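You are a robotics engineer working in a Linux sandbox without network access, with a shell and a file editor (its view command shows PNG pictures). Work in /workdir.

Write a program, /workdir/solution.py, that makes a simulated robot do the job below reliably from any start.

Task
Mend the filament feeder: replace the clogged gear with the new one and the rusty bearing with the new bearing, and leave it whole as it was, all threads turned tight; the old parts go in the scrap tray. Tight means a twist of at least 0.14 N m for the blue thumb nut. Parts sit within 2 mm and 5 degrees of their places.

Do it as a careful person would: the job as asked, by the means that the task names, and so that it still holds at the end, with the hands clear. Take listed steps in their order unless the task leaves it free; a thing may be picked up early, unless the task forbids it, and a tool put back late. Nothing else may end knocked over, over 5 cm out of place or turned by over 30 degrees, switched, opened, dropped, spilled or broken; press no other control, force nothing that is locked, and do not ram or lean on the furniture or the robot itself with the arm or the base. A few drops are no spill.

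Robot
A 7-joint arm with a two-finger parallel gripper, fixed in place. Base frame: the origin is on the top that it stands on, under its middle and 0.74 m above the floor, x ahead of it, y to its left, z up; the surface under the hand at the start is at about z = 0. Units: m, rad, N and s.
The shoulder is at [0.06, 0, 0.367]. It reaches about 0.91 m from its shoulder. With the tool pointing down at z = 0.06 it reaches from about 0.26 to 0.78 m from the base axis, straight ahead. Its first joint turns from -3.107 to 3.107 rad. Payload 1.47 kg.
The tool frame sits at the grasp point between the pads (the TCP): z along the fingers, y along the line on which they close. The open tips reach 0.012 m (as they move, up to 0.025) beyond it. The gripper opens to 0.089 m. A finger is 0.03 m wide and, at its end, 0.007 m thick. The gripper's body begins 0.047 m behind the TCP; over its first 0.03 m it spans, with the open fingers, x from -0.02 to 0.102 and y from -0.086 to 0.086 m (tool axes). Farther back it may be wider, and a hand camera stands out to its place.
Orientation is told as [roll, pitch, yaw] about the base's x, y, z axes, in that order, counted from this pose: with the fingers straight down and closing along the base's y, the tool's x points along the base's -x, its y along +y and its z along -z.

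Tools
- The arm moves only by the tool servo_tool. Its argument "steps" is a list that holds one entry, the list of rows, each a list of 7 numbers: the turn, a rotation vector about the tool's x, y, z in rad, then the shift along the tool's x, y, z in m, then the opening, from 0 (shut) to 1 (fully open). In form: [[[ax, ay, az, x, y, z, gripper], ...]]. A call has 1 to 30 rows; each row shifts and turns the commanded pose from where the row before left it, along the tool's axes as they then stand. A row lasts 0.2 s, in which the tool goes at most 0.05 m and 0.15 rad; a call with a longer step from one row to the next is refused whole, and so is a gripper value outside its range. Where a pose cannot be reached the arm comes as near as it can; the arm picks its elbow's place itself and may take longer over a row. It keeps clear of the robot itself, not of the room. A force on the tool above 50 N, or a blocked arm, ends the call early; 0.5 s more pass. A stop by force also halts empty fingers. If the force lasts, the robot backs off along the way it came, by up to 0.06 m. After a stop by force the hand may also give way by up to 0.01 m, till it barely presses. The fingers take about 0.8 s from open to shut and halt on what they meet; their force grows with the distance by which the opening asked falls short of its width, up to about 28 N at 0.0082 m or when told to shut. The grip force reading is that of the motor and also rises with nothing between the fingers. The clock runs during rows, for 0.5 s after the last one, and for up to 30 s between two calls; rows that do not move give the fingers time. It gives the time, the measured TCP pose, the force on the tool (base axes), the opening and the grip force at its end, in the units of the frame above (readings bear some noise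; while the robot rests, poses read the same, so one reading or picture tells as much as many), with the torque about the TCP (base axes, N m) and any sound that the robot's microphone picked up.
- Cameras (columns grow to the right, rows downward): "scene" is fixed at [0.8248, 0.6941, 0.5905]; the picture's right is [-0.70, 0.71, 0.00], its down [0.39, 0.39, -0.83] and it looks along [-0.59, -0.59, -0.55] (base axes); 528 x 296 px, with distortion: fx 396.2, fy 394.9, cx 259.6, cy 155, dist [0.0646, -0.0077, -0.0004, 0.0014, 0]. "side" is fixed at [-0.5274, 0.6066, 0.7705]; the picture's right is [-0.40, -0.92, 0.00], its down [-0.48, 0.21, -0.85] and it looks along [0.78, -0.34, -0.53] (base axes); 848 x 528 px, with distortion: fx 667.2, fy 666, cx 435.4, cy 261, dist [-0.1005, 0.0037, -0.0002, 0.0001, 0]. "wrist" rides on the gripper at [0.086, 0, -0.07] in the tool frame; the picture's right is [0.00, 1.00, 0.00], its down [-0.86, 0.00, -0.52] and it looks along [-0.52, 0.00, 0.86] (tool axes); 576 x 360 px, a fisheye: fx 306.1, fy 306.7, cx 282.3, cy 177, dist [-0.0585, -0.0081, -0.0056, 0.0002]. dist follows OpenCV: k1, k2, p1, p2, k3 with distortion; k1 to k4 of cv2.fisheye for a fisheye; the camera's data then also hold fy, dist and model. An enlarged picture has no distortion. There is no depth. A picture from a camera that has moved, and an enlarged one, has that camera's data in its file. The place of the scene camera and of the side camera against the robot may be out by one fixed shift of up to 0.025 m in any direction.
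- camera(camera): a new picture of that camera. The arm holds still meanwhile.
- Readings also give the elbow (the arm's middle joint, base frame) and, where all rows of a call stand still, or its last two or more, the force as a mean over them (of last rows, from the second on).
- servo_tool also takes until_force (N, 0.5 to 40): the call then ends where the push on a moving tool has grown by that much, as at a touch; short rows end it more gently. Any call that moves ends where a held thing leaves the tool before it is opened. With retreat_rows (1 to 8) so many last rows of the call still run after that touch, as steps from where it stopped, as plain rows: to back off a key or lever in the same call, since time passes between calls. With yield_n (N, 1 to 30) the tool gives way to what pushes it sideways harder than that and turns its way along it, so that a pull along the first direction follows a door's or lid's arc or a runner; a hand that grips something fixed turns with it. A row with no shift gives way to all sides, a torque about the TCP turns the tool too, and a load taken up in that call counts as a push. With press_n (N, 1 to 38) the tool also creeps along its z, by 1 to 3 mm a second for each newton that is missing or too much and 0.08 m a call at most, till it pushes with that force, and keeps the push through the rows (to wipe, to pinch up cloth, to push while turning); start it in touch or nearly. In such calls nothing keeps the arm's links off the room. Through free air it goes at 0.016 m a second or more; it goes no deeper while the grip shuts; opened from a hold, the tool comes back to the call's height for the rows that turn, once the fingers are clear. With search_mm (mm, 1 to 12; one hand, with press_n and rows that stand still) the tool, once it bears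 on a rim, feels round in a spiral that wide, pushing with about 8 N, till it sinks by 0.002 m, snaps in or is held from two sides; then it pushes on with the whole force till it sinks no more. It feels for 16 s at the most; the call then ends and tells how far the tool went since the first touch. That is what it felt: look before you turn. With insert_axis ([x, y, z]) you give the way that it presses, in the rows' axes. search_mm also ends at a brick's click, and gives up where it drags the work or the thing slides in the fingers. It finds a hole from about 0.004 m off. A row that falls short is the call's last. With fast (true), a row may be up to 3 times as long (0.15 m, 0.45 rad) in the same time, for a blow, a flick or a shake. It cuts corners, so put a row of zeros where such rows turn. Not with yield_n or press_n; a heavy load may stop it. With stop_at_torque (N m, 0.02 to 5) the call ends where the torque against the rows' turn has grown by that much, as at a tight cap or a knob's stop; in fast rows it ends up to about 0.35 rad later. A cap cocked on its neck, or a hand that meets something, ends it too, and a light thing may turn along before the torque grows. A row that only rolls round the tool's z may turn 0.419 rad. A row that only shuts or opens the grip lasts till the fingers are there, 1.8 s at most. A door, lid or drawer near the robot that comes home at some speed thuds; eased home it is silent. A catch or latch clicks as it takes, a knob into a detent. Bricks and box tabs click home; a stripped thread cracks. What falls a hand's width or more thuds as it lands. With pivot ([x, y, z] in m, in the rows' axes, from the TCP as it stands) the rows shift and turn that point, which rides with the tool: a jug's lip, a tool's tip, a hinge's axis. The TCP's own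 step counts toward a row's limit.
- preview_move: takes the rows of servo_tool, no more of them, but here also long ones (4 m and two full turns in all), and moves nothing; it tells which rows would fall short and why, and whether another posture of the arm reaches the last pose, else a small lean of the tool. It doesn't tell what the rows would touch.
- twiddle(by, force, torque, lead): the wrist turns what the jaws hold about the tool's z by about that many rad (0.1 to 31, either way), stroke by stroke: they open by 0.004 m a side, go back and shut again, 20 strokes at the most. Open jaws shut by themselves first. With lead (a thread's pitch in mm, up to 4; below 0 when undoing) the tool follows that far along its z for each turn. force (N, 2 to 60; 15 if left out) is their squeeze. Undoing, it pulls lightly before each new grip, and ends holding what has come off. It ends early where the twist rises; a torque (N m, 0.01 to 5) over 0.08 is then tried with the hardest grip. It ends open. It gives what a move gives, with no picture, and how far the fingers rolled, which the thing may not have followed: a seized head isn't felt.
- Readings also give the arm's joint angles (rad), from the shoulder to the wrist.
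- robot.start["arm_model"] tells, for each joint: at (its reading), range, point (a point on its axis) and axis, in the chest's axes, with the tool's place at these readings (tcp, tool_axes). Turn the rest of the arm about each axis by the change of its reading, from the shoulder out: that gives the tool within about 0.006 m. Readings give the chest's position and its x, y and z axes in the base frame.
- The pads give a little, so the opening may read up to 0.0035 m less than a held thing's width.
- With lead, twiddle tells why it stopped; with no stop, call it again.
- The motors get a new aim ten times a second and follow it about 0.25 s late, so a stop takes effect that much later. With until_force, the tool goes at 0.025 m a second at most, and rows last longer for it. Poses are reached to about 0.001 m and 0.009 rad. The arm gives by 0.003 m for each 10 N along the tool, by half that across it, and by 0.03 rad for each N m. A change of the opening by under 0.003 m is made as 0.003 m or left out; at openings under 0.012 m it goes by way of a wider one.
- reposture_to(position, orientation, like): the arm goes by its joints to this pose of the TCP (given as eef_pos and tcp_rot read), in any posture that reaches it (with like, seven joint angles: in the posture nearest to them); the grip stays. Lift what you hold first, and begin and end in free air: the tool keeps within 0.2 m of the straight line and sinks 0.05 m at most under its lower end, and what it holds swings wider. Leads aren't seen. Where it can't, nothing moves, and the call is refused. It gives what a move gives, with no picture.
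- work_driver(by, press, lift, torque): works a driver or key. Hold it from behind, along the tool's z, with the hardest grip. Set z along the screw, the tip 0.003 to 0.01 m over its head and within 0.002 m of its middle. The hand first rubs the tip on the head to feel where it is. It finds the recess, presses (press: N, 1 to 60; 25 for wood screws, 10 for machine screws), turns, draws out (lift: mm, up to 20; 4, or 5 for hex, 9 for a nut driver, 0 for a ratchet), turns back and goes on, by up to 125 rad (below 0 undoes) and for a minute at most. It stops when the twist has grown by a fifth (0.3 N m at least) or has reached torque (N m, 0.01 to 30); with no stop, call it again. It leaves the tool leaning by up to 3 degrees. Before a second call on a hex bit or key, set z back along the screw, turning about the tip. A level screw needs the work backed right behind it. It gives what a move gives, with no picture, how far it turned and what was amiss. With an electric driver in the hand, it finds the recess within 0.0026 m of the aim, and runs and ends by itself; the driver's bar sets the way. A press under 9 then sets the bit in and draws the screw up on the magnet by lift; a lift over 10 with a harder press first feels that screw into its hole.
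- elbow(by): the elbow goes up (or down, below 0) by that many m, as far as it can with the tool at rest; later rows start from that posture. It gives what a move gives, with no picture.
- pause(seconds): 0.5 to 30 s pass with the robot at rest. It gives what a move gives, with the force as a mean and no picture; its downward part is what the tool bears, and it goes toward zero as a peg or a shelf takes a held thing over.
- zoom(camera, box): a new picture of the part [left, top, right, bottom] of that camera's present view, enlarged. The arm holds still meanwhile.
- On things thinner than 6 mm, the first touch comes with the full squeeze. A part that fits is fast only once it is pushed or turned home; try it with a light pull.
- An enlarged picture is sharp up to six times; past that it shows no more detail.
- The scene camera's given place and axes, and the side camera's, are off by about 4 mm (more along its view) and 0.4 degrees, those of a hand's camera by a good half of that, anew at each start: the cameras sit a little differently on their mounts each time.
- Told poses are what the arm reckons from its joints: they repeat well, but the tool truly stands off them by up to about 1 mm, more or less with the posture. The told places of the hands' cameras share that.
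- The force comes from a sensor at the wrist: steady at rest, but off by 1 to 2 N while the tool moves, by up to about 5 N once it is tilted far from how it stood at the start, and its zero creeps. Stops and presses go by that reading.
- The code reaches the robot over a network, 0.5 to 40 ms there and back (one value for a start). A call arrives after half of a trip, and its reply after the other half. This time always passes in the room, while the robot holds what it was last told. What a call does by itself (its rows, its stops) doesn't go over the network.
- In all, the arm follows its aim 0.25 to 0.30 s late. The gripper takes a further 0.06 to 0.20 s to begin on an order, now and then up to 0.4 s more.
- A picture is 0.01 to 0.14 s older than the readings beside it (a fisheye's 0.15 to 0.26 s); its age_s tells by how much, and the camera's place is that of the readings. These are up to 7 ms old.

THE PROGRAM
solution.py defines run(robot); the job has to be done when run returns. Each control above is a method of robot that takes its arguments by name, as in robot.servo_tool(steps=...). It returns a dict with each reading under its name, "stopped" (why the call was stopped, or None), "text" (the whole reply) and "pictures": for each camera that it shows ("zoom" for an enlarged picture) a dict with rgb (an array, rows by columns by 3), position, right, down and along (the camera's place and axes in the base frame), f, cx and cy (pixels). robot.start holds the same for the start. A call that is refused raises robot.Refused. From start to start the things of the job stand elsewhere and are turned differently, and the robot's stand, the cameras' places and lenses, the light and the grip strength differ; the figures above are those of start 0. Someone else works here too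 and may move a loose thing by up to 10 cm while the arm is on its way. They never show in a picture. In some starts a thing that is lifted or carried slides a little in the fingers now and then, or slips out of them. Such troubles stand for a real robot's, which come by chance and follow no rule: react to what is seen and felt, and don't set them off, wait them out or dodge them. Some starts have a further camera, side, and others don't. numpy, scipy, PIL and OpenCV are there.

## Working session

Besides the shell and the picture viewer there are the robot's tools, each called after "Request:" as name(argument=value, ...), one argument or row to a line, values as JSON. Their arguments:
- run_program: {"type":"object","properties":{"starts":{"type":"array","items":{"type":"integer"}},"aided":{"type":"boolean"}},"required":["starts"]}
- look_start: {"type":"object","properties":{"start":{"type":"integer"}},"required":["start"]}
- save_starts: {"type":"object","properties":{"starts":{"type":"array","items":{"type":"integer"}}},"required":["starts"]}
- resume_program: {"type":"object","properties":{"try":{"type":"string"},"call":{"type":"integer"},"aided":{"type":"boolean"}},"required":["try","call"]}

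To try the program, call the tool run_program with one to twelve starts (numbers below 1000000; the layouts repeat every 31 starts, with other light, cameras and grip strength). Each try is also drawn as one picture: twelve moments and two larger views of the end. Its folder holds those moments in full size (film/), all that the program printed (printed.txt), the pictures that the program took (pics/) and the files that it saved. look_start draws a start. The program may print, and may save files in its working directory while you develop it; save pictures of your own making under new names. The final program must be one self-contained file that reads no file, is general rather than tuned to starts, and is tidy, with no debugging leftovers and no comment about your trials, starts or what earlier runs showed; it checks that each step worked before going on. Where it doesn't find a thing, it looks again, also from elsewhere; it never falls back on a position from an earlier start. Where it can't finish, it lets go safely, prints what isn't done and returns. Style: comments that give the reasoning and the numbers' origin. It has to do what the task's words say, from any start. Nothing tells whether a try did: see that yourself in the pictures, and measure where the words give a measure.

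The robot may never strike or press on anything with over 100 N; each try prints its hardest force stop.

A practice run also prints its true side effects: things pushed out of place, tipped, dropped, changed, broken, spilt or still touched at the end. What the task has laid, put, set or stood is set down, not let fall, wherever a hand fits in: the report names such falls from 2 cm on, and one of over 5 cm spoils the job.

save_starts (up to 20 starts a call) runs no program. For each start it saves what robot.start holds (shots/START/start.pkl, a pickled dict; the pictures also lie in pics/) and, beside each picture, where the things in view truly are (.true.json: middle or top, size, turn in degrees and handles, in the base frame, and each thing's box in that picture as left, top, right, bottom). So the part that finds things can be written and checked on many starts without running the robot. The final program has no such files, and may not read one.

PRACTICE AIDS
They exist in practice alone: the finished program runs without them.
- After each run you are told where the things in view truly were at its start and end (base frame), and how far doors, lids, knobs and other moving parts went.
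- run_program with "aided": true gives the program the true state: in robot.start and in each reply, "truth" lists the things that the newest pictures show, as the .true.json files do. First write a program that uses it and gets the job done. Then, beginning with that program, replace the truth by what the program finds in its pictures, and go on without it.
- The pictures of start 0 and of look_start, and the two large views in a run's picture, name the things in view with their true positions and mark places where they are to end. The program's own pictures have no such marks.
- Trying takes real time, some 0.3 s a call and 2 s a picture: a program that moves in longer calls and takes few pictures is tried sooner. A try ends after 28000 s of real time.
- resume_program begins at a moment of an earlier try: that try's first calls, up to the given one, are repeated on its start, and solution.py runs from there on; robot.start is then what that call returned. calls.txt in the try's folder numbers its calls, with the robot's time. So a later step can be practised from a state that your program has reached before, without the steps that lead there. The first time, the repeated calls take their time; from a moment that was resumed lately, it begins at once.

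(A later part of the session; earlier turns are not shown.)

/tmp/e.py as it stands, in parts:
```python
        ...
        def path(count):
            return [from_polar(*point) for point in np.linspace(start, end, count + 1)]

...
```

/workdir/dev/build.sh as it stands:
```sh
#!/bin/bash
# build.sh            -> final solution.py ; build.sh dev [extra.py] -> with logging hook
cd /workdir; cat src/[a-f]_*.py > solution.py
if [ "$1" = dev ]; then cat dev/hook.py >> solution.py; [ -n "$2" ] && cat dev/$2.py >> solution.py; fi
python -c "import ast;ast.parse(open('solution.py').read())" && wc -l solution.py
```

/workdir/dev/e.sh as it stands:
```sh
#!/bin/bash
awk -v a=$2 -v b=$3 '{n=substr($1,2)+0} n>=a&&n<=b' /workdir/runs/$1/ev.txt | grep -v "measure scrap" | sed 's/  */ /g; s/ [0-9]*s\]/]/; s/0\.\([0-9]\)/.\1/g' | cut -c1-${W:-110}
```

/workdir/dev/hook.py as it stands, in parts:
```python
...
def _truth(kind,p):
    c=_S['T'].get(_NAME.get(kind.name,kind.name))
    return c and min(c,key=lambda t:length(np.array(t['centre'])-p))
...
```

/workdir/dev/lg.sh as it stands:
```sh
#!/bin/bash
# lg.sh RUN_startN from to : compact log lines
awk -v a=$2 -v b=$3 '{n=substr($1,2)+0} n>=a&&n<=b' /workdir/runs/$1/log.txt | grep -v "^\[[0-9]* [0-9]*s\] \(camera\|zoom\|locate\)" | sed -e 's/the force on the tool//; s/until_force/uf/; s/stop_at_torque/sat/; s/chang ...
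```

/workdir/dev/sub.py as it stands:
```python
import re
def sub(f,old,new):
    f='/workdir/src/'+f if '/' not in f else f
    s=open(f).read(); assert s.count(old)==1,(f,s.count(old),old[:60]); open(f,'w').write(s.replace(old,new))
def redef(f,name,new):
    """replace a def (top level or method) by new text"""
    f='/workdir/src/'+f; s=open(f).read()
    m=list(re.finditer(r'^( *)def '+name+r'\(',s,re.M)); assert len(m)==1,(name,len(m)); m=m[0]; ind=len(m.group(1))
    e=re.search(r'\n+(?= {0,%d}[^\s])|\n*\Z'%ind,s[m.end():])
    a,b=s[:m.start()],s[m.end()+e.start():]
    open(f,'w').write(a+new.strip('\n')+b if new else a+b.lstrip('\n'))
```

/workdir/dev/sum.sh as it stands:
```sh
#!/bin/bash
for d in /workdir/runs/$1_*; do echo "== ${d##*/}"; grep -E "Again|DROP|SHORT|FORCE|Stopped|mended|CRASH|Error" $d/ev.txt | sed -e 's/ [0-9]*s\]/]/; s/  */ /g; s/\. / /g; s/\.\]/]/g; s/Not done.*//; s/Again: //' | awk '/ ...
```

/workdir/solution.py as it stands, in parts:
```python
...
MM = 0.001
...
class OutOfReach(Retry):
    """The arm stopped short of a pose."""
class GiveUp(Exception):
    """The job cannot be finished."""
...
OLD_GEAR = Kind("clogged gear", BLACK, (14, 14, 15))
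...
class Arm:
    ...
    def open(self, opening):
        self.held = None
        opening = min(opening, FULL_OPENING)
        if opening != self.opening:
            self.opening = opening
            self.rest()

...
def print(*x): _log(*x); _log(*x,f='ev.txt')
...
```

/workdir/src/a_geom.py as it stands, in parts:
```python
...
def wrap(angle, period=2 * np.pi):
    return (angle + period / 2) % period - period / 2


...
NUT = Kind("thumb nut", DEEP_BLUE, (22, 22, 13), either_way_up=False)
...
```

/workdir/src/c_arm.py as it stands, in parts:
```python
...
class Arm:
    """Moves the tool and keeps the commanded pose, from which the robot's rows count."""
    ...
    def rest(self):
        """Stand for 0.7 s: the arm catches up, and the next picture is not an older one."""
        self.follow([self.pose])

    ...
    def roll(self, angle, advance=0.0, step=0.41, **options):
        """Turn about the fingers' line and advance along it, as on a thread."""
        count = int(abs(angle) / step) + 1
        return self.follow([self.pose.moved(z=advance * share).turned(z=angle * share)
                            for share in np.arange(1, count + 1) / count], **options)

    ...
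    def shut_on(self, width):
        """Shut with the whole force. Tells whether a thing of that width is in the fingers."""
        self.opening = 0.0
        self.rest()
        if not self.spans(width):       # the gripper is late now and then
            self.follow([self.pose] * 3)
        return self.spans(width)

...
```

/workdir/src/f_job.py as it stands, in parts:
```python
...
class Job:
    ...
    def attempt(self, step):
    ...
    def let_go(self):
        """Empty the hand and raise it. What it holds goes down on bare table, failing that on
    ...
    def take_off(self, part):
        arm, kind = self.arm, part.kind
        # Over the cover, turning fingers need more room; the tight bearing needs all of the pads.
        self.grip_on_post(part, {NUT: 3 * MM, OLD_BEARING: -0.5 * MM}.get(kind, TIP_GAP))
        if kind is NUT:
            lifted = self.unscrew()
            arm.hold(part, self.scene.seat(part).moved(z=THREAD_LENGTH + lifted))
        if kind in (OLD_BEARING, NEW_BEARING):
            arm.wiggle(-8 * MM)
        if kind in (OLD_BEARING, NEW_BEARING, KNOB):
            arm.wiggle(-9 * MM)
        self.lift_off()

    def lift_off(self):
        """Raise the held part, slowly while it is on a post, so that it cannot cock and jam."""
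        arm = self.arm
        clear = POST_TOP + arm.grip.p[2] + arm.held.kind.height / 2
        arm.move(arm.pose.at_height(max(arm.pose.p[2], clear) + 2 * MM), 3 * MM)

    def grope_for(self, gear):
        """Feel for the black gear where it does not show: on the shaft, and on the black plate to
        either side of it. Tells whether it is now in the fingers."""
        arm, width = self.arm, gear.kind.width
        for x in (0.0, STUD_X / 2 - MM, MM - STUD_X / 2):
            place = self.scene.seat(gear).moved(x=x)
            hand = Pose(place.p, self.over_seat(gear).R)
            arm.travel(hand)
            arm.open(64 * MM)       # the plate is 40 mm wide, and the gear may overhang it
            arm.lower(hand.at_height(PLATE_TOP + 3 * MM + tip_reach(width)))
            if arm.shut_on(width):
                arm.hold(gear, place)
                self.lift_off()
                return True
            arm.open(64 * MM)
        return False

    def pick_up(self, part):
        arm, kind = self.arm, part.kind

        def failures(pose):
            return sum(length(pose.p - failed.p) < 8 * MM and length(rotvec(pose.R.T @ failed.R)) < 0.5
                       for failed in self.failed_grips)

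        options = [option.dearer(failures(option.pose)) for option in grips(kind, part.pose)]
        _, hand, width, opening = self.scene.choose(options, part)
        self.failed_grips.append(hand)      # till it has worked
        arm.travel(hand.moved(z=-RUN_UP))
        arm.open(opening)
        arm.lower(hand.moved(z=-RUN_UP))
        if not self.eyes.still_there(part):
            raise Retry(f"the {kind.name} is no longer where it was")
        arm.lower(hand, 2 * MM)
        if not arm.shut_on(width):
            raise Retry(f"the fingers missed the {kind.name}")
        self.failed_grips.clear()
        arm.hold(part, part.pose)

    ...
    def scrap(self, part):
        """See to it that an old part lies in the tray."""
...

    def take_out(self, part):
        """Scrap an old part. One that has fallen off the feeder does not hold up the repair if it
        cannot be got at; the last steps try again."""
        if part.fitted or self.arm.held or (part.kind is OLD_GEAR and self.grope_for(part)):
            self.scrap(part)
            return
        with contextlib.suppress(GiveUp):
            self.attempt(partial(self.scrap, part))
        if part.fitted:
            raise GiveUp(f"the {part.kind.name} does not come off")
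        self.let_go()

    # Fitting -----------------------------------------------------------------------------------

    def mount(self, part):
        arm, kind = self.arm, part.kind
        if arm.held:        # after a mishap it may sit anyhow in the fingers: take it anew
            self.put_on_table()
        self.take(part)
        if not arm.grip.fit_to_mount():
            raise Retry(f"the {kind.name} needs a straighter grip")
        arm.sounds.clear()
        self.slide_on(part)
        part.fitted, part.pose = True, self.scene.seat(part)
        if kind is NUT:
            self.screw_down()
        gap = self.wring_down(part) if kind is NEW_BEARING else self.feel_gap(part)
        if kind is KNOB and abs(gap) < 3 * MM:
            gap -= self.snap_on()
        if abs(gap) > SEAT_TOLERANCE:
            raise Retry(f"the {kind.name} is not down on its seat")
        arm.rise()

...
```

Request:
run_program(
  starts=[156,158,162,174,178,182],
  aided=true,
)

```text
start 156: the program ran to its end; ended at 1127 s after 731 calls; force stops 0; side effects: none; picture: runs/043_start156/film.png
truly, at the start (base frame, m): new gear middle [0.305, -0.211, 0.008], turned -60.0 degrees; new bearing middle [0.464, -0.107, 0.006], turned 148.0 degrees; feeder cover middle [0.392, -0.145, 0.072], turned 135.0 degrees; blue thumb nut middle [0.424, -0.177, 0.082], turned 135.0 degrees; blue thumb nut middle [0.361, -0.113, 0.082], turned 135.0 degrees; red hand knob middle [0.392, -0.145, 0.085], turned 135.0 degrees; feeder scrap top [0.271, -0.083, 0.004], turned -97.0 degrees; scrap tray middle [0.271, -0.083, 0.014], turned -97.0 degrees; spares block middle [0.562, -0.258, 0.006], turned 135.0 degrees
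truly, at the end (base frame, m): new gear middle [0.392, -0.145, 0.057], turned -65.0 degrees; new bearing middle [0.378, -0.131, 0.057], turned 111.0 degrees; feeder cover middle [0.393, -0.146, 0.071], turned 135.0 degrees; blue thumb nut middle [0.424, -0.177, 0.083], turned 162.0 degrees; blue thumb nut middle [0.361, -0.113, 0.082], turned 159.0 degrees; red hand knob middle [0.392, -0.145, 0.085], turned 125.0 degrees; clogged gear middle [0.285, -0.061, 0.012], turned -177.0 degrees; rusty bearing middle [0.281, -0.107, 0.01], turned 154.0 degrees; feeder scrap top [0.271, -0.083, 0.004], turned -97.0 degrees; scrap tray middle [0.271, -0.083, 0.014], turned -97.0 degrees; spares block middle [0.562, -0.258, 0.006], turned 135.0 degrees; leaflet middle [0.201, -0.391, 0.133], turned 136.0 degrees; pleated filter middle [0.078, 0.205, 0.025], turned 137.0 degrees; filter grille middle [0.124, 0.279, 0.025], turned 138.0 degrees

start 158: the program ran to its end; ended at 1101 s after 713 calls; force stops 0; side effects: none; picture: runs/043_start158/film.png
truly, at the start (base frame, m): new gear middle [0.208, -0.185, 0.008], turned -11.0 degrees; new bearing middle [0.278, -0.249, 0.006], turned 63.0 degrees; feeder cover middle [0.32, -0.175, 0.072], turned 0.0 degrees; blue thumb nut middle [0.275, -0.175, 0.082], turned 0.0 degrees; blue thumb nut middle [0.365, -0.175, 0.082], turned 0.0 degrees; red hand knob middle [0.32, -0.175, 0.085], turned 0.0 degrees; feeder scrap top [0.55, -0.145, 0.004], turned 0.0 degrees; spares block middle [0.12, -0.215, 0.006], turned 0.0 degrees; scrap tray middle [0.55, -0.145, 0.014], turned 0.0 degrees
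truly, at the end (base frame, m): new gear middle [0.32, -0.175, 0.057], turned 19.0 degrees; new bearing middle [0.34, -0.175, 0.057], turned 112.0 degrees; feeder cover middle [0.321, -0.175, 0.071], turned 0.0 degrees; blue thumb nut middle [0.275, -0.175, 0.083], turned 32.0 degrees; blue thumb nut middle [0.365, -0.175, 0.082], turned 11.0 degrees; red hand knob middle [0.32, -0.175, 0.085], turned -12.0 degrees; clogged gear middle [0.571, -0.144, 0.012], turned -23.0 degrees; rusty bearing middle [0.528, -0.144, 0.01], turned -17.0 degrees; feeder scrap top [0.55, -0.145, 0.004], turned 0.0 degrees; scrap tray middle [0.55, -0.145, 0.014], turned 0.0 degrees; pleated filter middle [0.79, -0.2, 0.025], turned 2.0 degrees; leaflet middle [0.428, 0.102, 0.133], turned -14.0 degrees; filter grille middle [0.81, -0.285, 0.025], turned 3.0 degrees; filter fan middle [0.87, -0.17, 0.025], turned -2.0 degrees; carbon cartridge middle [0.875, -0.29, 0.025], turned 5.0 degrees; filter grille middle [0.905, -0.075, 0.025], turned 4.0 degrees

start 162: the program ran to its end; ended at 1210 s after 801 calls; force stops 0; side effects: none; picture: runs/043_start162/film.png
truly, at the start (base frame, m): new gear middle [0.285, -0.425, 0.008], turned -102.0 degrees; new bearing middle [0.223, -0.186, 0.006], turned -62.0 degrees; feeder cover middle [0.18, -0.286, 0.072], turned 135.0 degrees; blue thumb nut middle [0.212, -0.318, 0.082], turned 135.0 degrees; blue thumb nut middle [0.148, -0.255, 0.082], turned 135.0 degrees; red hand knob middle [0.18, -0.286, 0.085], turned 135.0 degrees; rusty bearing middle [0.166, -0.272, 0.057], turned 135.0 degrees; feeder scrap top [0.074, -0.209, 0.004], turned -143.0 degrees; leaflet middle [-0.027, -0.453, 0.133],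 turned 142.0 degrees; scrap tray middle [0.074, -0.209, 0.014], turned -143.0 degrees; spares block middle [0.35, -0.4, 0.006], turned 135.0 degrees
truly, at the end (base frame, m): new gear middle [0.181, -0.287, 0.057], turned -37.0 degrees; new bearing middle [0.167, -0.273, 0.057], turned -67.0 degrees; feeder cover middle [0.181, -0.287, 0.071], turned 135.0 degrees; blue thumb nut middle [0.212, -0.318, 0.083], turned 156.0 degrees; blue thumb nut middle [0.148, -0.255, 0.082], turned 176.0 degrees; red hand knob middle [0.18, -0.286, 0.085], turned 79.0 degrees; clogged gear middle [0.094, -0.179, 0.012], turned 131.0 degrees; rusty bearing middle [0.068, -0.237, 0.01], turned 122.0 degrees; feeder scrap top [0.074, -0.209, 0.004], turned -143.0 degrees; scrap tray middle [0.074, -0.209, 0.014], turned -143.0 degrees; leaflet middle [-0.027, -0.453, 0.133], turned 142.0 degrees; spares block middle [0.35, -0.4, 0.006], turned 135.0 degrees

start 174: the program ran to its end; ended at 2350 s after 1891 calls; force stops 0; side effects: none; picture: runs/043_start174/film.png
truly, at the start (base frame, m): new gear middle [0.064, -0.267, 0.008], turned 120.0 degrees; new bearing middle [0.247, -0.293, 0.006], turned 50.0 degrees; feeder cover middle [0.32, -0.175, 0.072], turned 0.0 degrees; blue thumb nut middle [0.275, -0.175, 0.082], turned 0.0 degrees; blue thumb nut middle [0.365, -0.175, 0.082], turned 0.0 degrees; red hand knob middle [0.32, -0.175, 0.085], turned 0.0 degrees; clogged gear middle [0.32, -0.175, 0.057], turned 0.0 degrees; rusty bearing middle [0.34, -0.175, 0.057], turned 0.0 degrees; feeder scrap top [0.46, -0.144, 0.004], turned 123.0 degrees; spares block middle [0.12, -0.215, 0.006], turned 0.0 degrees
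truly, at the end (base frame, m): new gear middle [0.32, -0.175, 0.057], turned -132.0 degrees; new bearing middle [0.34, -0.175, 0.057], turned 113.0 degrees; feeder cover middle [0.321, -0.175, 0.071], turned 0.0 degrees; blue thumb nut middle [0.275, -0.175, 0.083], turned 27.0 degrees; blue thumb nut middle [0.365, -0.175, 0.082], turned 20.0 degrees; red hand knob middle [0.32, -0.175, 0.085], turned -5.0 degrees; clogged gear middle [0.299, -0.173, 0.057], turned -84.0 degrees; rusty bearing middle [0.473, -0.162, 0.01], turned -21.0 degrees; feeder scrap top [0.46, -0.144, 0.004], turned 123.0 degrees; scrap tray middle [0.46, -0.144, 0.014], turned 123.0 degrees; leaflet middle [0.376, 0.086, 0.133], turned -7.0 degrees; pleated filter middle [0.79, -0.2, 0.025], turned 2.0 degrees; spares block middle [0.12, -0.215, 0.006], turned 0.0 degrees; filter grille middle [0.81, -0.285, 0.025], turned 3.0 degrees; filter fan middle [0.87, -0.17, 0.025], turned -2.0 degrees; carbon cartridge middle [0.875, -0.29, 0.025], turned 5.0 degrees

start 178: the program ran to its end; ended at 1240 s after 811 calls; force stops 0; side effects: none; picture: runs/043_start178/film.png
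truly, at the start (base frame, m): new gear middle [0.676, 0.103, 0.008], turned -127.0 degrees; new bearing middle [0.189, 0.233, 0.006], turned -154.0 degrees; feeder cover middle [0.38, 0.175, 0.072], turned 180.0 degrees; blue thumb nut middle [0.425, 0.175, 0.082], turned 180.0 degrees; blue thumb nut middle [0.335, 0.175, 0.082], turned 180.0 degrees; red hand knob middle [0.38, 0.175, 0.085], turned 180.0 degrees; feeder scrap top [0.283, 0.26, 0.004], turned -97.0 degrees; leaflet middle [0.417, -0.079, 0.133], turned -163.0 degrees; scrap tray middle [0.283, 0.26, 0.014], turned -97.0 degrees; spares block middle [0.58, 0.215, 0.006], turned 180.0 degrees
truly, at the end (base frame, m): new gear middle [0.38, 0.175, 0.057], turned -138.0 degrees; new bearing middle [0.36, 0.175, 0.057], turned 147.0 degrees; feeder cover middle [0.381, 0.175, 0.071], turned 180.0 degrees; blue thumb nut middle [0.335, 0.175, 0.082], turned -163.0 degrees; blue thumb nut middle [0.425, 0.175, 0.083], turned -165.0 degrees; red hand knob middle [0.38, 0.175, 0.085], turned 165.0 degrees; clogged gear middle [0.285, 0.282, 0.012], turned 152.0 degrees; rusty bearing middle [0.28, 0.237, 0.01], turned -139.0 degrees; feeder scrap top [0.283, 0.26, 0.004], turned -97.0 degrees; scrap tray middle [0.283, 0.26, 0.014], turned -97.0 degrees; spares block middle [0.58, 0.215, 0.006], turned 180.0 degrees; leaflet middle [0.417, -0.079, 0.133], turned -163.0 degrees; pleated filter middle [-0.09, 0.2, 0.025], turned -178.0 degrees; filter grille middle [-0.11, 0.285, 0.025], turned -177.0 degrees

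start 182: the simulator could not run this start; take another
```

```bash
cd /workdir; dev/sum.sh 043 | sed 's/ the / /g; s/ needs a straighter grip/ regrip/' | cut -c1-95; for d in runs/043_*; do echo -n "${d##*/0}: "; grep -E "wiggle<(wring)" $d/log.txt | sed -E 's/.*wiggle<(.).*p=\[[^,]*,[^,]*,0\.([0-9]{3})[0-9]*\].*F=\[[^,]*,[^,]*,(-?[0-9]*)\.[0-9]*\].*/\1\2:\3/; s/.*wiggle.*/?/' | tr '\n' ' ' | cut -c1-200; grep "gap new bear" $d/ev.txt | tr '\n' ' '; echo; done; grep -E "grope" runs/043_start174/log.txt | grep shut_on | cut -c1-140; dev/e.sh 043_start174 300 1900 | grep -v NONE | grep -i "clogged" | cut -c1-100 | head -20; ls runs/043_start182
```

```text
== 043_start156
[304] DROP gear 0 0 -> [ 0 -0 57] tilt 0
[318] DROP gear -20 -8 -> [-20 -8 57] tilt 0
[349] DROP gear 31 2 -> [31 3 58] tilt 9
[731] The feeder is mended and old parts are in scrap tray.
== 043_start158
[289] DROP gear 0 0 -> [ 0 -1 57] tilt 0
[302] DROP gear -20 -10 -> [-20 -11 57] tilt 0
[329] DROP gear -22 11 -> [-21 12 57] tilt 0
[713] The feeder is mended and old parts are in scrap tray.
== 043_start162
[326] DROP gear 0 0 -> [ 0 0 57] tilt 0
[340] DROP gear -20 4 -> [-23 6 57] tilt 0
[370] DROP gear 31 -2 -> [30 -6 58] tilt 9
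[406] clogged gear does not show in tray.
[801] The feeder is mended and old parts are in scrap tray.
== 043_start174
[322] DROP gear 0 0 -> [-78 -91 8] tilt 180
[409] DROP gear -20 5 -> [-18 6 57] tilt 180
[720] new gear does not go on its post.
   x5
[1483] cover is no longer where it was.
[1891] Stopped, as clogged gear is nowhere to be seen 
== 043_start178
[299] DROP gear 0 0 -> [-1 -0 57] tilt 0
[316] DROP gear -20 2 -> [-18 -15 57] tilt 0
[345] DROP gear 31 0 -> [ 18 -87 8] tilt 180
[811] The feeder is mended and old parts are in scrap tray.
43_start156: w084:2 w080:3 w076:4 w074:2 
[446 704s] gap new bearing 0.3 
43_start158: w084:3 w080:6 w075:5 w074:3 
[439 691s] gap new bearing 0.2 
43_start162: w085:3 w080:7 w075:6 w074:4 
[528 806s] gap new bearing 0.3 
43_start174: w085:3 w080:3 w076:6 w075:0 
[1470 1750s] gap new bearing 0.2 
43_start178: w087:3 w083:3 w079:6 w078:-0 
[518 809s] gap new bearing -0.3 
[329 483s] rest<shut_on<grope_for 1  p=[0.3192,-0.1749,0.0771] r=[0.0,0.002,-3.14] F=[-0.1,0.7,0.4] o=0.0048 Mz=-0.01 e=100,-11  
[330 484s] shut_on<grope_for<take_out 3  p=[0.3192,-0.1749,0.0771] r=[0.0,0.002,-3.14] F=[0.0,0.7,0.3] o=0.0048 Mz=-0.01 e=100,-11  
[340 498s] rest<shut_on<grope_for 1  p=[0.3407,-0.1751,0.077] r=[0.0,0.002,-3.14] F=[-1.0,0.4,0.8] o=0.008 Mz=-0.07 e=109,-13  
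[341 499s] shut_on<grope_for<take_out 3  p=[0.3407,-0.1751,0.077] r=[0.0,0.002,-3.14] F=[-1.1,0.8,0.3] o=0.008 Mz=-0.02 e=109,-13  
[351 513s] rest<shut_on<grope_for 1  p=[0.2983,-0.175,0.0772] r=[0.0,0.001,3.141] F=[0.0,0.1,-0.1] o=0.0 Mz=0.0 e=90,-8  
[352 514s] shut_on<grope_for<take_out 3  p=[0.2983,-0.175,0.0772] r=[0.0,0.002,-3.141] F=[-0.1,0.5,0.0] o=0.0 Mz=0.0 e=90,-8  
[317] choose clogged gear [ .41 .03 -0. -0. -0. ] 14 24 .1s
[322] Again: the clogged gear left the fingers.
[388] measure clogged gear [ .239 -.264 .008] tilt 0/180 err [-.5 1. -.5]
[394] measure clogged gear [ .24 -.264 .008] tilt 0/180 err [-.4 1.1 -.5]
[394] choose clogged gear [ .32 .03 -0. -0. .43] 14 28 .3s
[403] choose clogged gear [ .41 .03 -0. -0. -0. ] 14 24 .1s
[409] Again: the clogged gear left the fingers.
[1891] Stopped, as the clogged gear is nowhere to be seen. Not done: see that the clogged gear is inls: cannot access 'runs/043_start182': No such file or directory
```

```bash
cd /workdir && python - <<'E'
import sys;sys.path.insert(0,'dev')
from sub import *
redef('f_job.py','take_out','''
    def take_out(self, part):
        """Scrap an old part. One that has fallen off the feeder and cannot be got at does not hold
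        up the repair; the last steps try again."""
        def step():
            if part.kind is OLD_GEAR and not (part.fitted or self.arm.held):
                self.grope_for(part)
            self.scrap(part)

        with contextlib.suppress(GiveUp):
            self.attempt(step)
        if part.fitted:
            raise GiveUp(f"the {part.kind.name} is still on its post")
        self.let_go()
''')
sub('f_job.py','''        either side of it. Tells whether it is now in the fingers."""''','''        either side of it. Take it if it is there."""''')
sub('f_job.py',"""                self.lift_off()
                return True
            arm.open(64 * MM)
        return False
""","""                self.lift_off()
                return
            arm.open(opening)
""")
sub('f_job.py',"            arm.open(64 * MM)       # the plate is 40 mm wide, and the gear may overhang it\n","            arm.open(opening)\n")
sub('f_job.py',"        arm, width = self.arm, gear.kind.width\n","        arm, width = self.arm, gear.kind.width\n        opening = 64 * MM       # the plate is 40 mm wide, and the gear may overhang it\n")
E
dev/build.sh; awk 'length>100{print FILENAME":"FNR":"length": "$0}' src/*.py | cut -c5-; python - <<'E'
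import ast,re,collections
s=open('/workdir/solution.py').read();t=ast.parse(s)
names=[n.name for n in ast.walk(t) if isinstance(n,(ast.FunctionDef,ast.ClassDef))]+[x.id for n in t.body if isinstance(n,ast.Assign) for g in n.targets for x in ast.walk(g) if isinstance(x,ast.Name)]
print([n for n in set(names) if len(re.findall(r'\b'+n+r'\b',s))<2]); print(re.findall(r'.*OutOfReach.*',s))
for f in ast.walk(t):
    if isinstance(f,ast.FunctionDef):
        st={x.id for x in ast.walk(f) if isinstance(x,ast.Name) and isinstance(x.ctx,ast.Store)}|{a.arg for a in f.args.args};ld={x.id for x in ast.walk(f) if isinstance(x,ast.Name) and isinstance(x.ctx,ast.Load)}
        if st-ld-{'_','self'}: print(f.name,st-ld)
E
```

```text
1704 solution.py
a_geom.py:113:106:         local = local[((local > self.low.min(0) - most) & (local < self.high.max(0) + most)).all(1), None]
b_vision.py:66:104:             mask |= (self.value > np.median(self.value)) & (self.saturation < least) & ~self.mask(TABLE)
b_vision.py:71:103:             mask &= (darkest <= self.value) & (self.value < brightest) & (self.blueness < table / 1.17)
c_arm.py:20:101: UPRIGHT_REACH = 0.66        # from the shoulder's axis, with the fingers straight down at that height
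c_arm.py:129:102:         on its rim, as is one held by its faces, and the next grip stands it up. Scrap may lie anyhow.
c_arm.py:164:102:         """The next row. The robot reads four decimals; what that cuts off goes into the row after."""
c_arm.py:256:101:                 self.unfold(azimuth, np.clip(radius, 0.27, UPRIGHT_REACH), max(self.pose.p[2], 0.16))
c_arm.py:263:104:         poses = [pose for leg in itertools.pairwise([start, *upright, end]) for pose in arc(*leg, step)]
d_plan.py:17:101:     """What is known of the bench: the feeder, the things of the job, and where the table is bare."""
d_plan.py:94:101:         or the tray. The leaflet pictures every part, and the hand must not go to it or behind it."""
d_plan.py:122:103:             room, likely_room = (min(hand.clearance(pose, points), hand.clearance(run_up, points)) / MM
d_plan.py:151:103:         if axes[2, 2] < -0.5 and abs(bank) < 0.53 and abs(pitch - np.clip(pitch, *PITCH_RANGE)) < 0.02:
e_eyes.py:30:101:         fingers = Solid(np.array(finger_boxes(gap, gap)) + [-2, 2] * 3)     # 2 mm to spare all round
e_eyes.py:61:106:                 score, pose = find_feeder(View(self.robot.zoom(camera=name, box=box)["pictures"]["zoom"]))
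e_eyes.py:89:101:         azimuth, radius = bearing_of(point if subject.kind is TRAY else self.scene.clear_spot(point))
e_eyes.py:156:104:         seen = {look: [outline for view in views for outline in view.outlines(look, place, 35 * MM)[:1]]
e_eyes.py:177:105:                 if not any(view.outlines(look, place, 35 * MM) for view in views for look in kind.looks):
f_job.py:21:105:         self.knob, self.cover, self.old_gear = (Thing(kind, 0, True) for kind in (KNOB, COVER, OLD_GEAR))
f_job.py:168:103:             return sum(length(pose.p - failed.p) < 8 * MM and length(rotvec(pose.R.T @ failed.R)) < 0.5
f_job.py:204:101:         """Stand the held thing on bare table near the feeder, with room for the fingers round it."""
f_job.py:215:107:         usable = np.flatnonzero((room > 15 * MM) & (0.29 + 0.2 * max(pitch, 0) < radius) & (radius < 0.62))
f_job.py:305:101:         """Bring the held part down its post as far as it slides, feeling for the bore if need be."""
f_job.py:308:104:         rest = FOOT_HEIGHT[kind] + {NUT: THREAD_LENGTH, NEW_BEARING: 11 * MM, KNOB: 1 * MM}.get(kind, 0)
f_job.py:362:104:         """Push on the touched knob with shut fingers till its catch is heard. Gives how far it sank."""
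f_job.py:387:101:         """Undo the gripped nut till a light pull lifts it. Gives how far that pull has lifted it."""
f_job.py:403:101:         arm.roll(STROKE / 2, STROKE / 2 * THREAD_LEAD)      # the thread takes it before it is let go
f_job.py:443:101:             print(f"Stopped, as {reason}. Not done: {'; '.join(name for name, _ in steps[index:])}.")
['__matmul__', 'run']
['class OutOfReach(Retry):', '                raise OutOfReach("the arm falls short")']
```

```bash
cd /workdir && grep -l -i "crack" runs/04*/log.txt; python - <<'E'
import glob,re
for d in sorted(glob.glob('/workdir/runs/04[13]_*')):
    seqs=[];cur=None
    for l in open(d+'/log.txt'):
        m=re.search(r'Mz=(\S+)',l)
        if 'regrip_nut<tighten' in l or ('shut_on<regrip_nut' in l): cur=[];seqs.append(cur)
        elif re.search(r'roll<tighten',l): cur.append(round(float(m[1])*100))
    print(d[-3:],*[' '.join(map(str,s))+' |' for s in seqs if s])
E
```

```text
129 18 12 19 29 26 16 16 18 20 17 25 22 15 21 15 20 | 19 21 18 20 26 22 24 |
133 19 16 22 25 14 23 18 21 21 27 22 29 | 7 16 23 27 19 18 28 27 23 |
134 16 17 17 12 21 24 17 18 26 19 15 21 28 26 | 10 12 17 19 17 24 19 12 17 20 18 20 25 26 17 22 |
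135 13 15 21 17 19 21 22 19 20 23 16 17 23 22 20 30 | 6 18 13 20 25 25 25 |
136 19 20 16 24 20 15 16 22 25 25 | 19 25 22 25 |
137 24 24 24 | 25 20 19 23 27 28 21 21 21 21 28 25 29 |
142 3 18 19 20 21 24 27 23 22 20 21 23 25 25 27 | 16 19 22 24 24 24 |
144 9 15 19 19 23 | 15 16 17 20 17 16 18 23 27 22 |
145 8 22 17 24 26 21 21 25 24 24 | 11 17 19 19 26 23 28 |
148 7 9 5 16 16 13 11 20 21 14 17 16 13 22 20 7 | 12 11 20 21 18 25 20 17 18 19 21 23 21 |
152 3 6 21 18 26 26 25 | 8 12 25 25 27 |
154 16 20 19 22 26 28 | 9 15 16 21 22 23 |
156 13 10 17 25 28 20 22 19 17 18 21 21 20 13 19 20 | 13 17 18 24 23 23 |
158 15 19 14 19 15 15 15 18 24 23 23 | 12 15 18 21 23 18 19 20 21 23 |
162 18 16 25 21 23 22 25 27 27 | 23 12 19 25 24 19 21 17 18 13 27 25 28 |
174 14 18 18 23 14 22 14 20 14 22 25 23 23 | 13 15 21 25 21 28 28 24 |
178 18 21 19 23 25 19 27 20 23 22 20 20 18 27 23 15 | 23 22 22 |
```

```bash
cd /workdir && grep -n "tighten\|gap thumb" runs/041_start148/ev.txt; n=$(grep -m1 "tighten True" runs/041_start148/ev.txt | sed 's/\[\([0-9]*\).*/\1/'); dev/lg.sh 041_start148 $((n-22)) $((n-13)) | cut -c1-170; dev/lg.sh 041_start148 $((n-1)) $((n+2)) | cut -c1-150; grep -E "^ *$((n+1))\b" runs/041_start148/calls.txt | cut -c1-200; head -3 runs/041_start148/calls.txt | cut -c1-200
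```

```text
26:[563 849s] tighten True
27:[569 857s] gap thumb nut 0.0
30:[653 987s] tighten True
31:[663 998s] gap thumb nut 0.1
[541] roll<regrip_nut<screw_down 10  p=[.2256,-.4748,.1055] r=[.0,-.002,-2.373] F=[-.7,1.1,.1] o=.0295 Mz=-.02 e=180,-28  
[542] rest<shut_on<regrip_nut 1  p=[.2247,-.4749,.1044] r=[.002,-.002,-2.375] F=[.7,-.2,-.2] o=.022 Mz=-.01 e=180,-27  
[543] roll<screw_down 21 {'sat': .12} p=[.225,-.4749,.104] r=[.002,.0,.445] F=[.3,2.5,1.5] o=.022 Mz=-.08 e=181,64   row 20: the torque grew by the amount asked; the comm
[544] rest<open<regrip_nut 1  p=[.2246,-.4751,.1039] r=[.0,.0,.445] F=[-.8,.6,.0] o=.0295 Mz=-.02 e=181,64  
[545] move<regrip_nut<tighten 1  p=[.2246,-.4751,.1039] r=[.0,.0,.445] F=[-.8,.5,.0] o=.0295 Mz=-.01 e=181,64  
[546] roll<regrip_nut<tighten 5  p=[.2244,-.4747,.1048] r=[.002,-.003,2.307] F=[-.6,.8,.1] o=.0295 Mz=-.03 e=181,16  
[547] rest<shut_on<regrip_nut 1  p=[.2239,-.4743,.1036] r=[-.002,.004,2.305] F=[-1.5,.8,.1] o=.022 Mz=-.05 e=181,15  
[548] roll<tighten 1  p=[.224,-.4743,.1036] r=[-.002,.002,2.266] F=[-3.2,1.5,.0] o=.022 Mz=.07 e=181,16  
[549] roll<tighten 1  p=[.224,-.4743,.1036] r=[.0,.0,2.229] F=[-.8,-.6,-.3] o=.022 Mz=.09 e=181,17  
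[550] roll<tighten 1  p=[.2241,-.4743,.1036] r=[.0,.0,2.183] F=[.1,-1.3,-2.5] o=.022 Mz=.05 e=181,19  
[562] roll<tighten 1  p=[.2246,-.4744,.1047] r=[.0,-.002,1.714] F=[-.1,1.3,-1.1] o=.022 Mz=.2 e=181,32  
[563] roll<tighten 1  p=[.2246,-.4745,.1048] r=[-.002,-.002,1.672] F=[-.7,1.1,-.1] o=.022 Mz=.07 e=180,32  
[563] tighten True
[564] rest<open<feel_gap 1  p=[.2246,-.4745,.1047] r=[-.002,-.002,1.663] F=[-.7,.9,.1] o=.0317 Mz=-.02 e=180,33  
[565] move<feel_gap 3  p=[.2244,-.4741,.1277] r=[-.002,-.002,1.662] F=[-.5,1.0,-.4] o=.0317 Mz=-.03 e=167,31  
564 850.8 s servo_tool
1 0.1 s camera
2 0.4 s zoom
3 2.0 s servo_tool
```

```bash
cd /workdir && cat > dev/tq2.py <<'E'

def _main(robot):
    arm=Arm(robot); arm.opening=.032
    def yaw():
        robot.camera(camera='wrist'); return _truth(NUT,arm.pose.p)['yaw']
    arm.rest(); idle=arm.twist; y0=yaw(); print('start',y0,'idle',idle)
    arm.shut_on(.022); print('grip',arm.reading['finger_force']); out=[]
    for i in range(8):
        arm.roll(-.04); out.append(f'{wrap(y0-yaw(),360):.0f}:{100*(arm.twist-idle):.0f}')
    print('undo',*out); arm.roll(-.3); arm.open(.032); idle=arm.twist; arm.shut_on(.022); out=[]
    for i in range(30):
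        arm.roll(.03); out.append(f'{wrap(y0-yaw(),360):.0f}:{100*(arm.twist-idle):.0f}')
    print('tighten',idle,*out); arm.open(.032)
E
dev/build.sh dev tq2
```

```text
1781 solution.py
```

Request:
resume_program(
  try="041_start148",
  call=564,
  aided=true,
)

```text
start 148: the program ran to its end; ended at 887 s after 83 calls; force stops 0; side effects: none; picture: runs/044_start148/film.png
truly, at the start (base frame, m): new gear middle [0.131, -0.433, 0.008], turned -107.0 degrees; new bearing middle [0.218, -0.362, 0.012], turned -174.0 degrees; feeder cover middle [0.225, -0.43, 0.072], turned 90.0 degrees; blue thumb nut middle [0.225, -0.475, 0.082], turned 90.0 degrees; blue thumb nut middle [0.225, -0.385, 0.082], turned 90.0 degrees; red hand knob middle [0.225, -0.43, 0.085], turned 90.0 degrees; feeder scrap top [0.195, -0.2, 0.004], turned 90.0 degrees; scrap tray middle [0.195, -0.2, 0.014], turned 90.0 degrees; pleated filter middle [0.25, 0.04, 0.025], turned 92.0 degrees; filter grille middle [0.335, 0.06, 0.025], turned 93.0 degrees; carbon cartridge middle [0.34, 0.125, 0.025], turned 95.0 degrees; filter fan middle [0.22, 0.12, 0.025], turned 88.0 degrees
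truly, at the end (base frame, m): new gear middle [0.225, -0.43, 0.057], turned -117.0 degrees; new bearing middle [0.225, -0.41, 0.057], turned -172.0 degrees; feeder cover middle [0.225, -0.429, 0.072], turned 90.0 degrees; blue thumb nut middle [0.225, -0.475, 0.083], turned 122.0 degrees; blue thumb nut middle [0.305, -0.364, 0.007], turned 134.0 degrees; red hand knob middle [0.315, -0.43, 0.007], turned 109.0 degrees; clogged gear middle [0.209, -0.192, 0.012], turned 68.0 degrees; rusty bearing middle [0.195, -0.221, 0.01], turned 121.0 degrees; feeder scrap top [0.195, -0.2, 0.004], turned 90.0 degrees; spares block middle [0.265, -0.63, 0.006], turned 90.0 degrees; leaflet middle [-0.055, -0.505, 0.133], turned 89.0 degrees; scrap tray middle [0.195, -0.2, 0.014], turned 90.0 degrees
```

```bash
cd /workdir && d=$(ls -d runs/* | tail -1); echo $d; cat $d/ev.txt; dev/build.sh
```

```text
runs/044_start148
[2 852s] start 123.0 idle -0.02
[3 853s] grip 27.8
[19 860s] undo 0:-16 0:-16 0:-15 -2:-16 -5:-9 -7:-15 -9:-9 -12:-4
[82 886s] tighten -0.02 -27:2 -26:1 -24:0 -22:2 -21:2 -19:2 -17:2 -15:1 -14:-1 -12:0 -10:5 -9:12 -7:15 -6:17 -4:19 -3:19 -2:24 -2:24 -1:15 -1:21 0:21 0:21 0:28 0:18 0:15 0:26 1:28 1:28 1:25 1:21
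1704 solution.py
```

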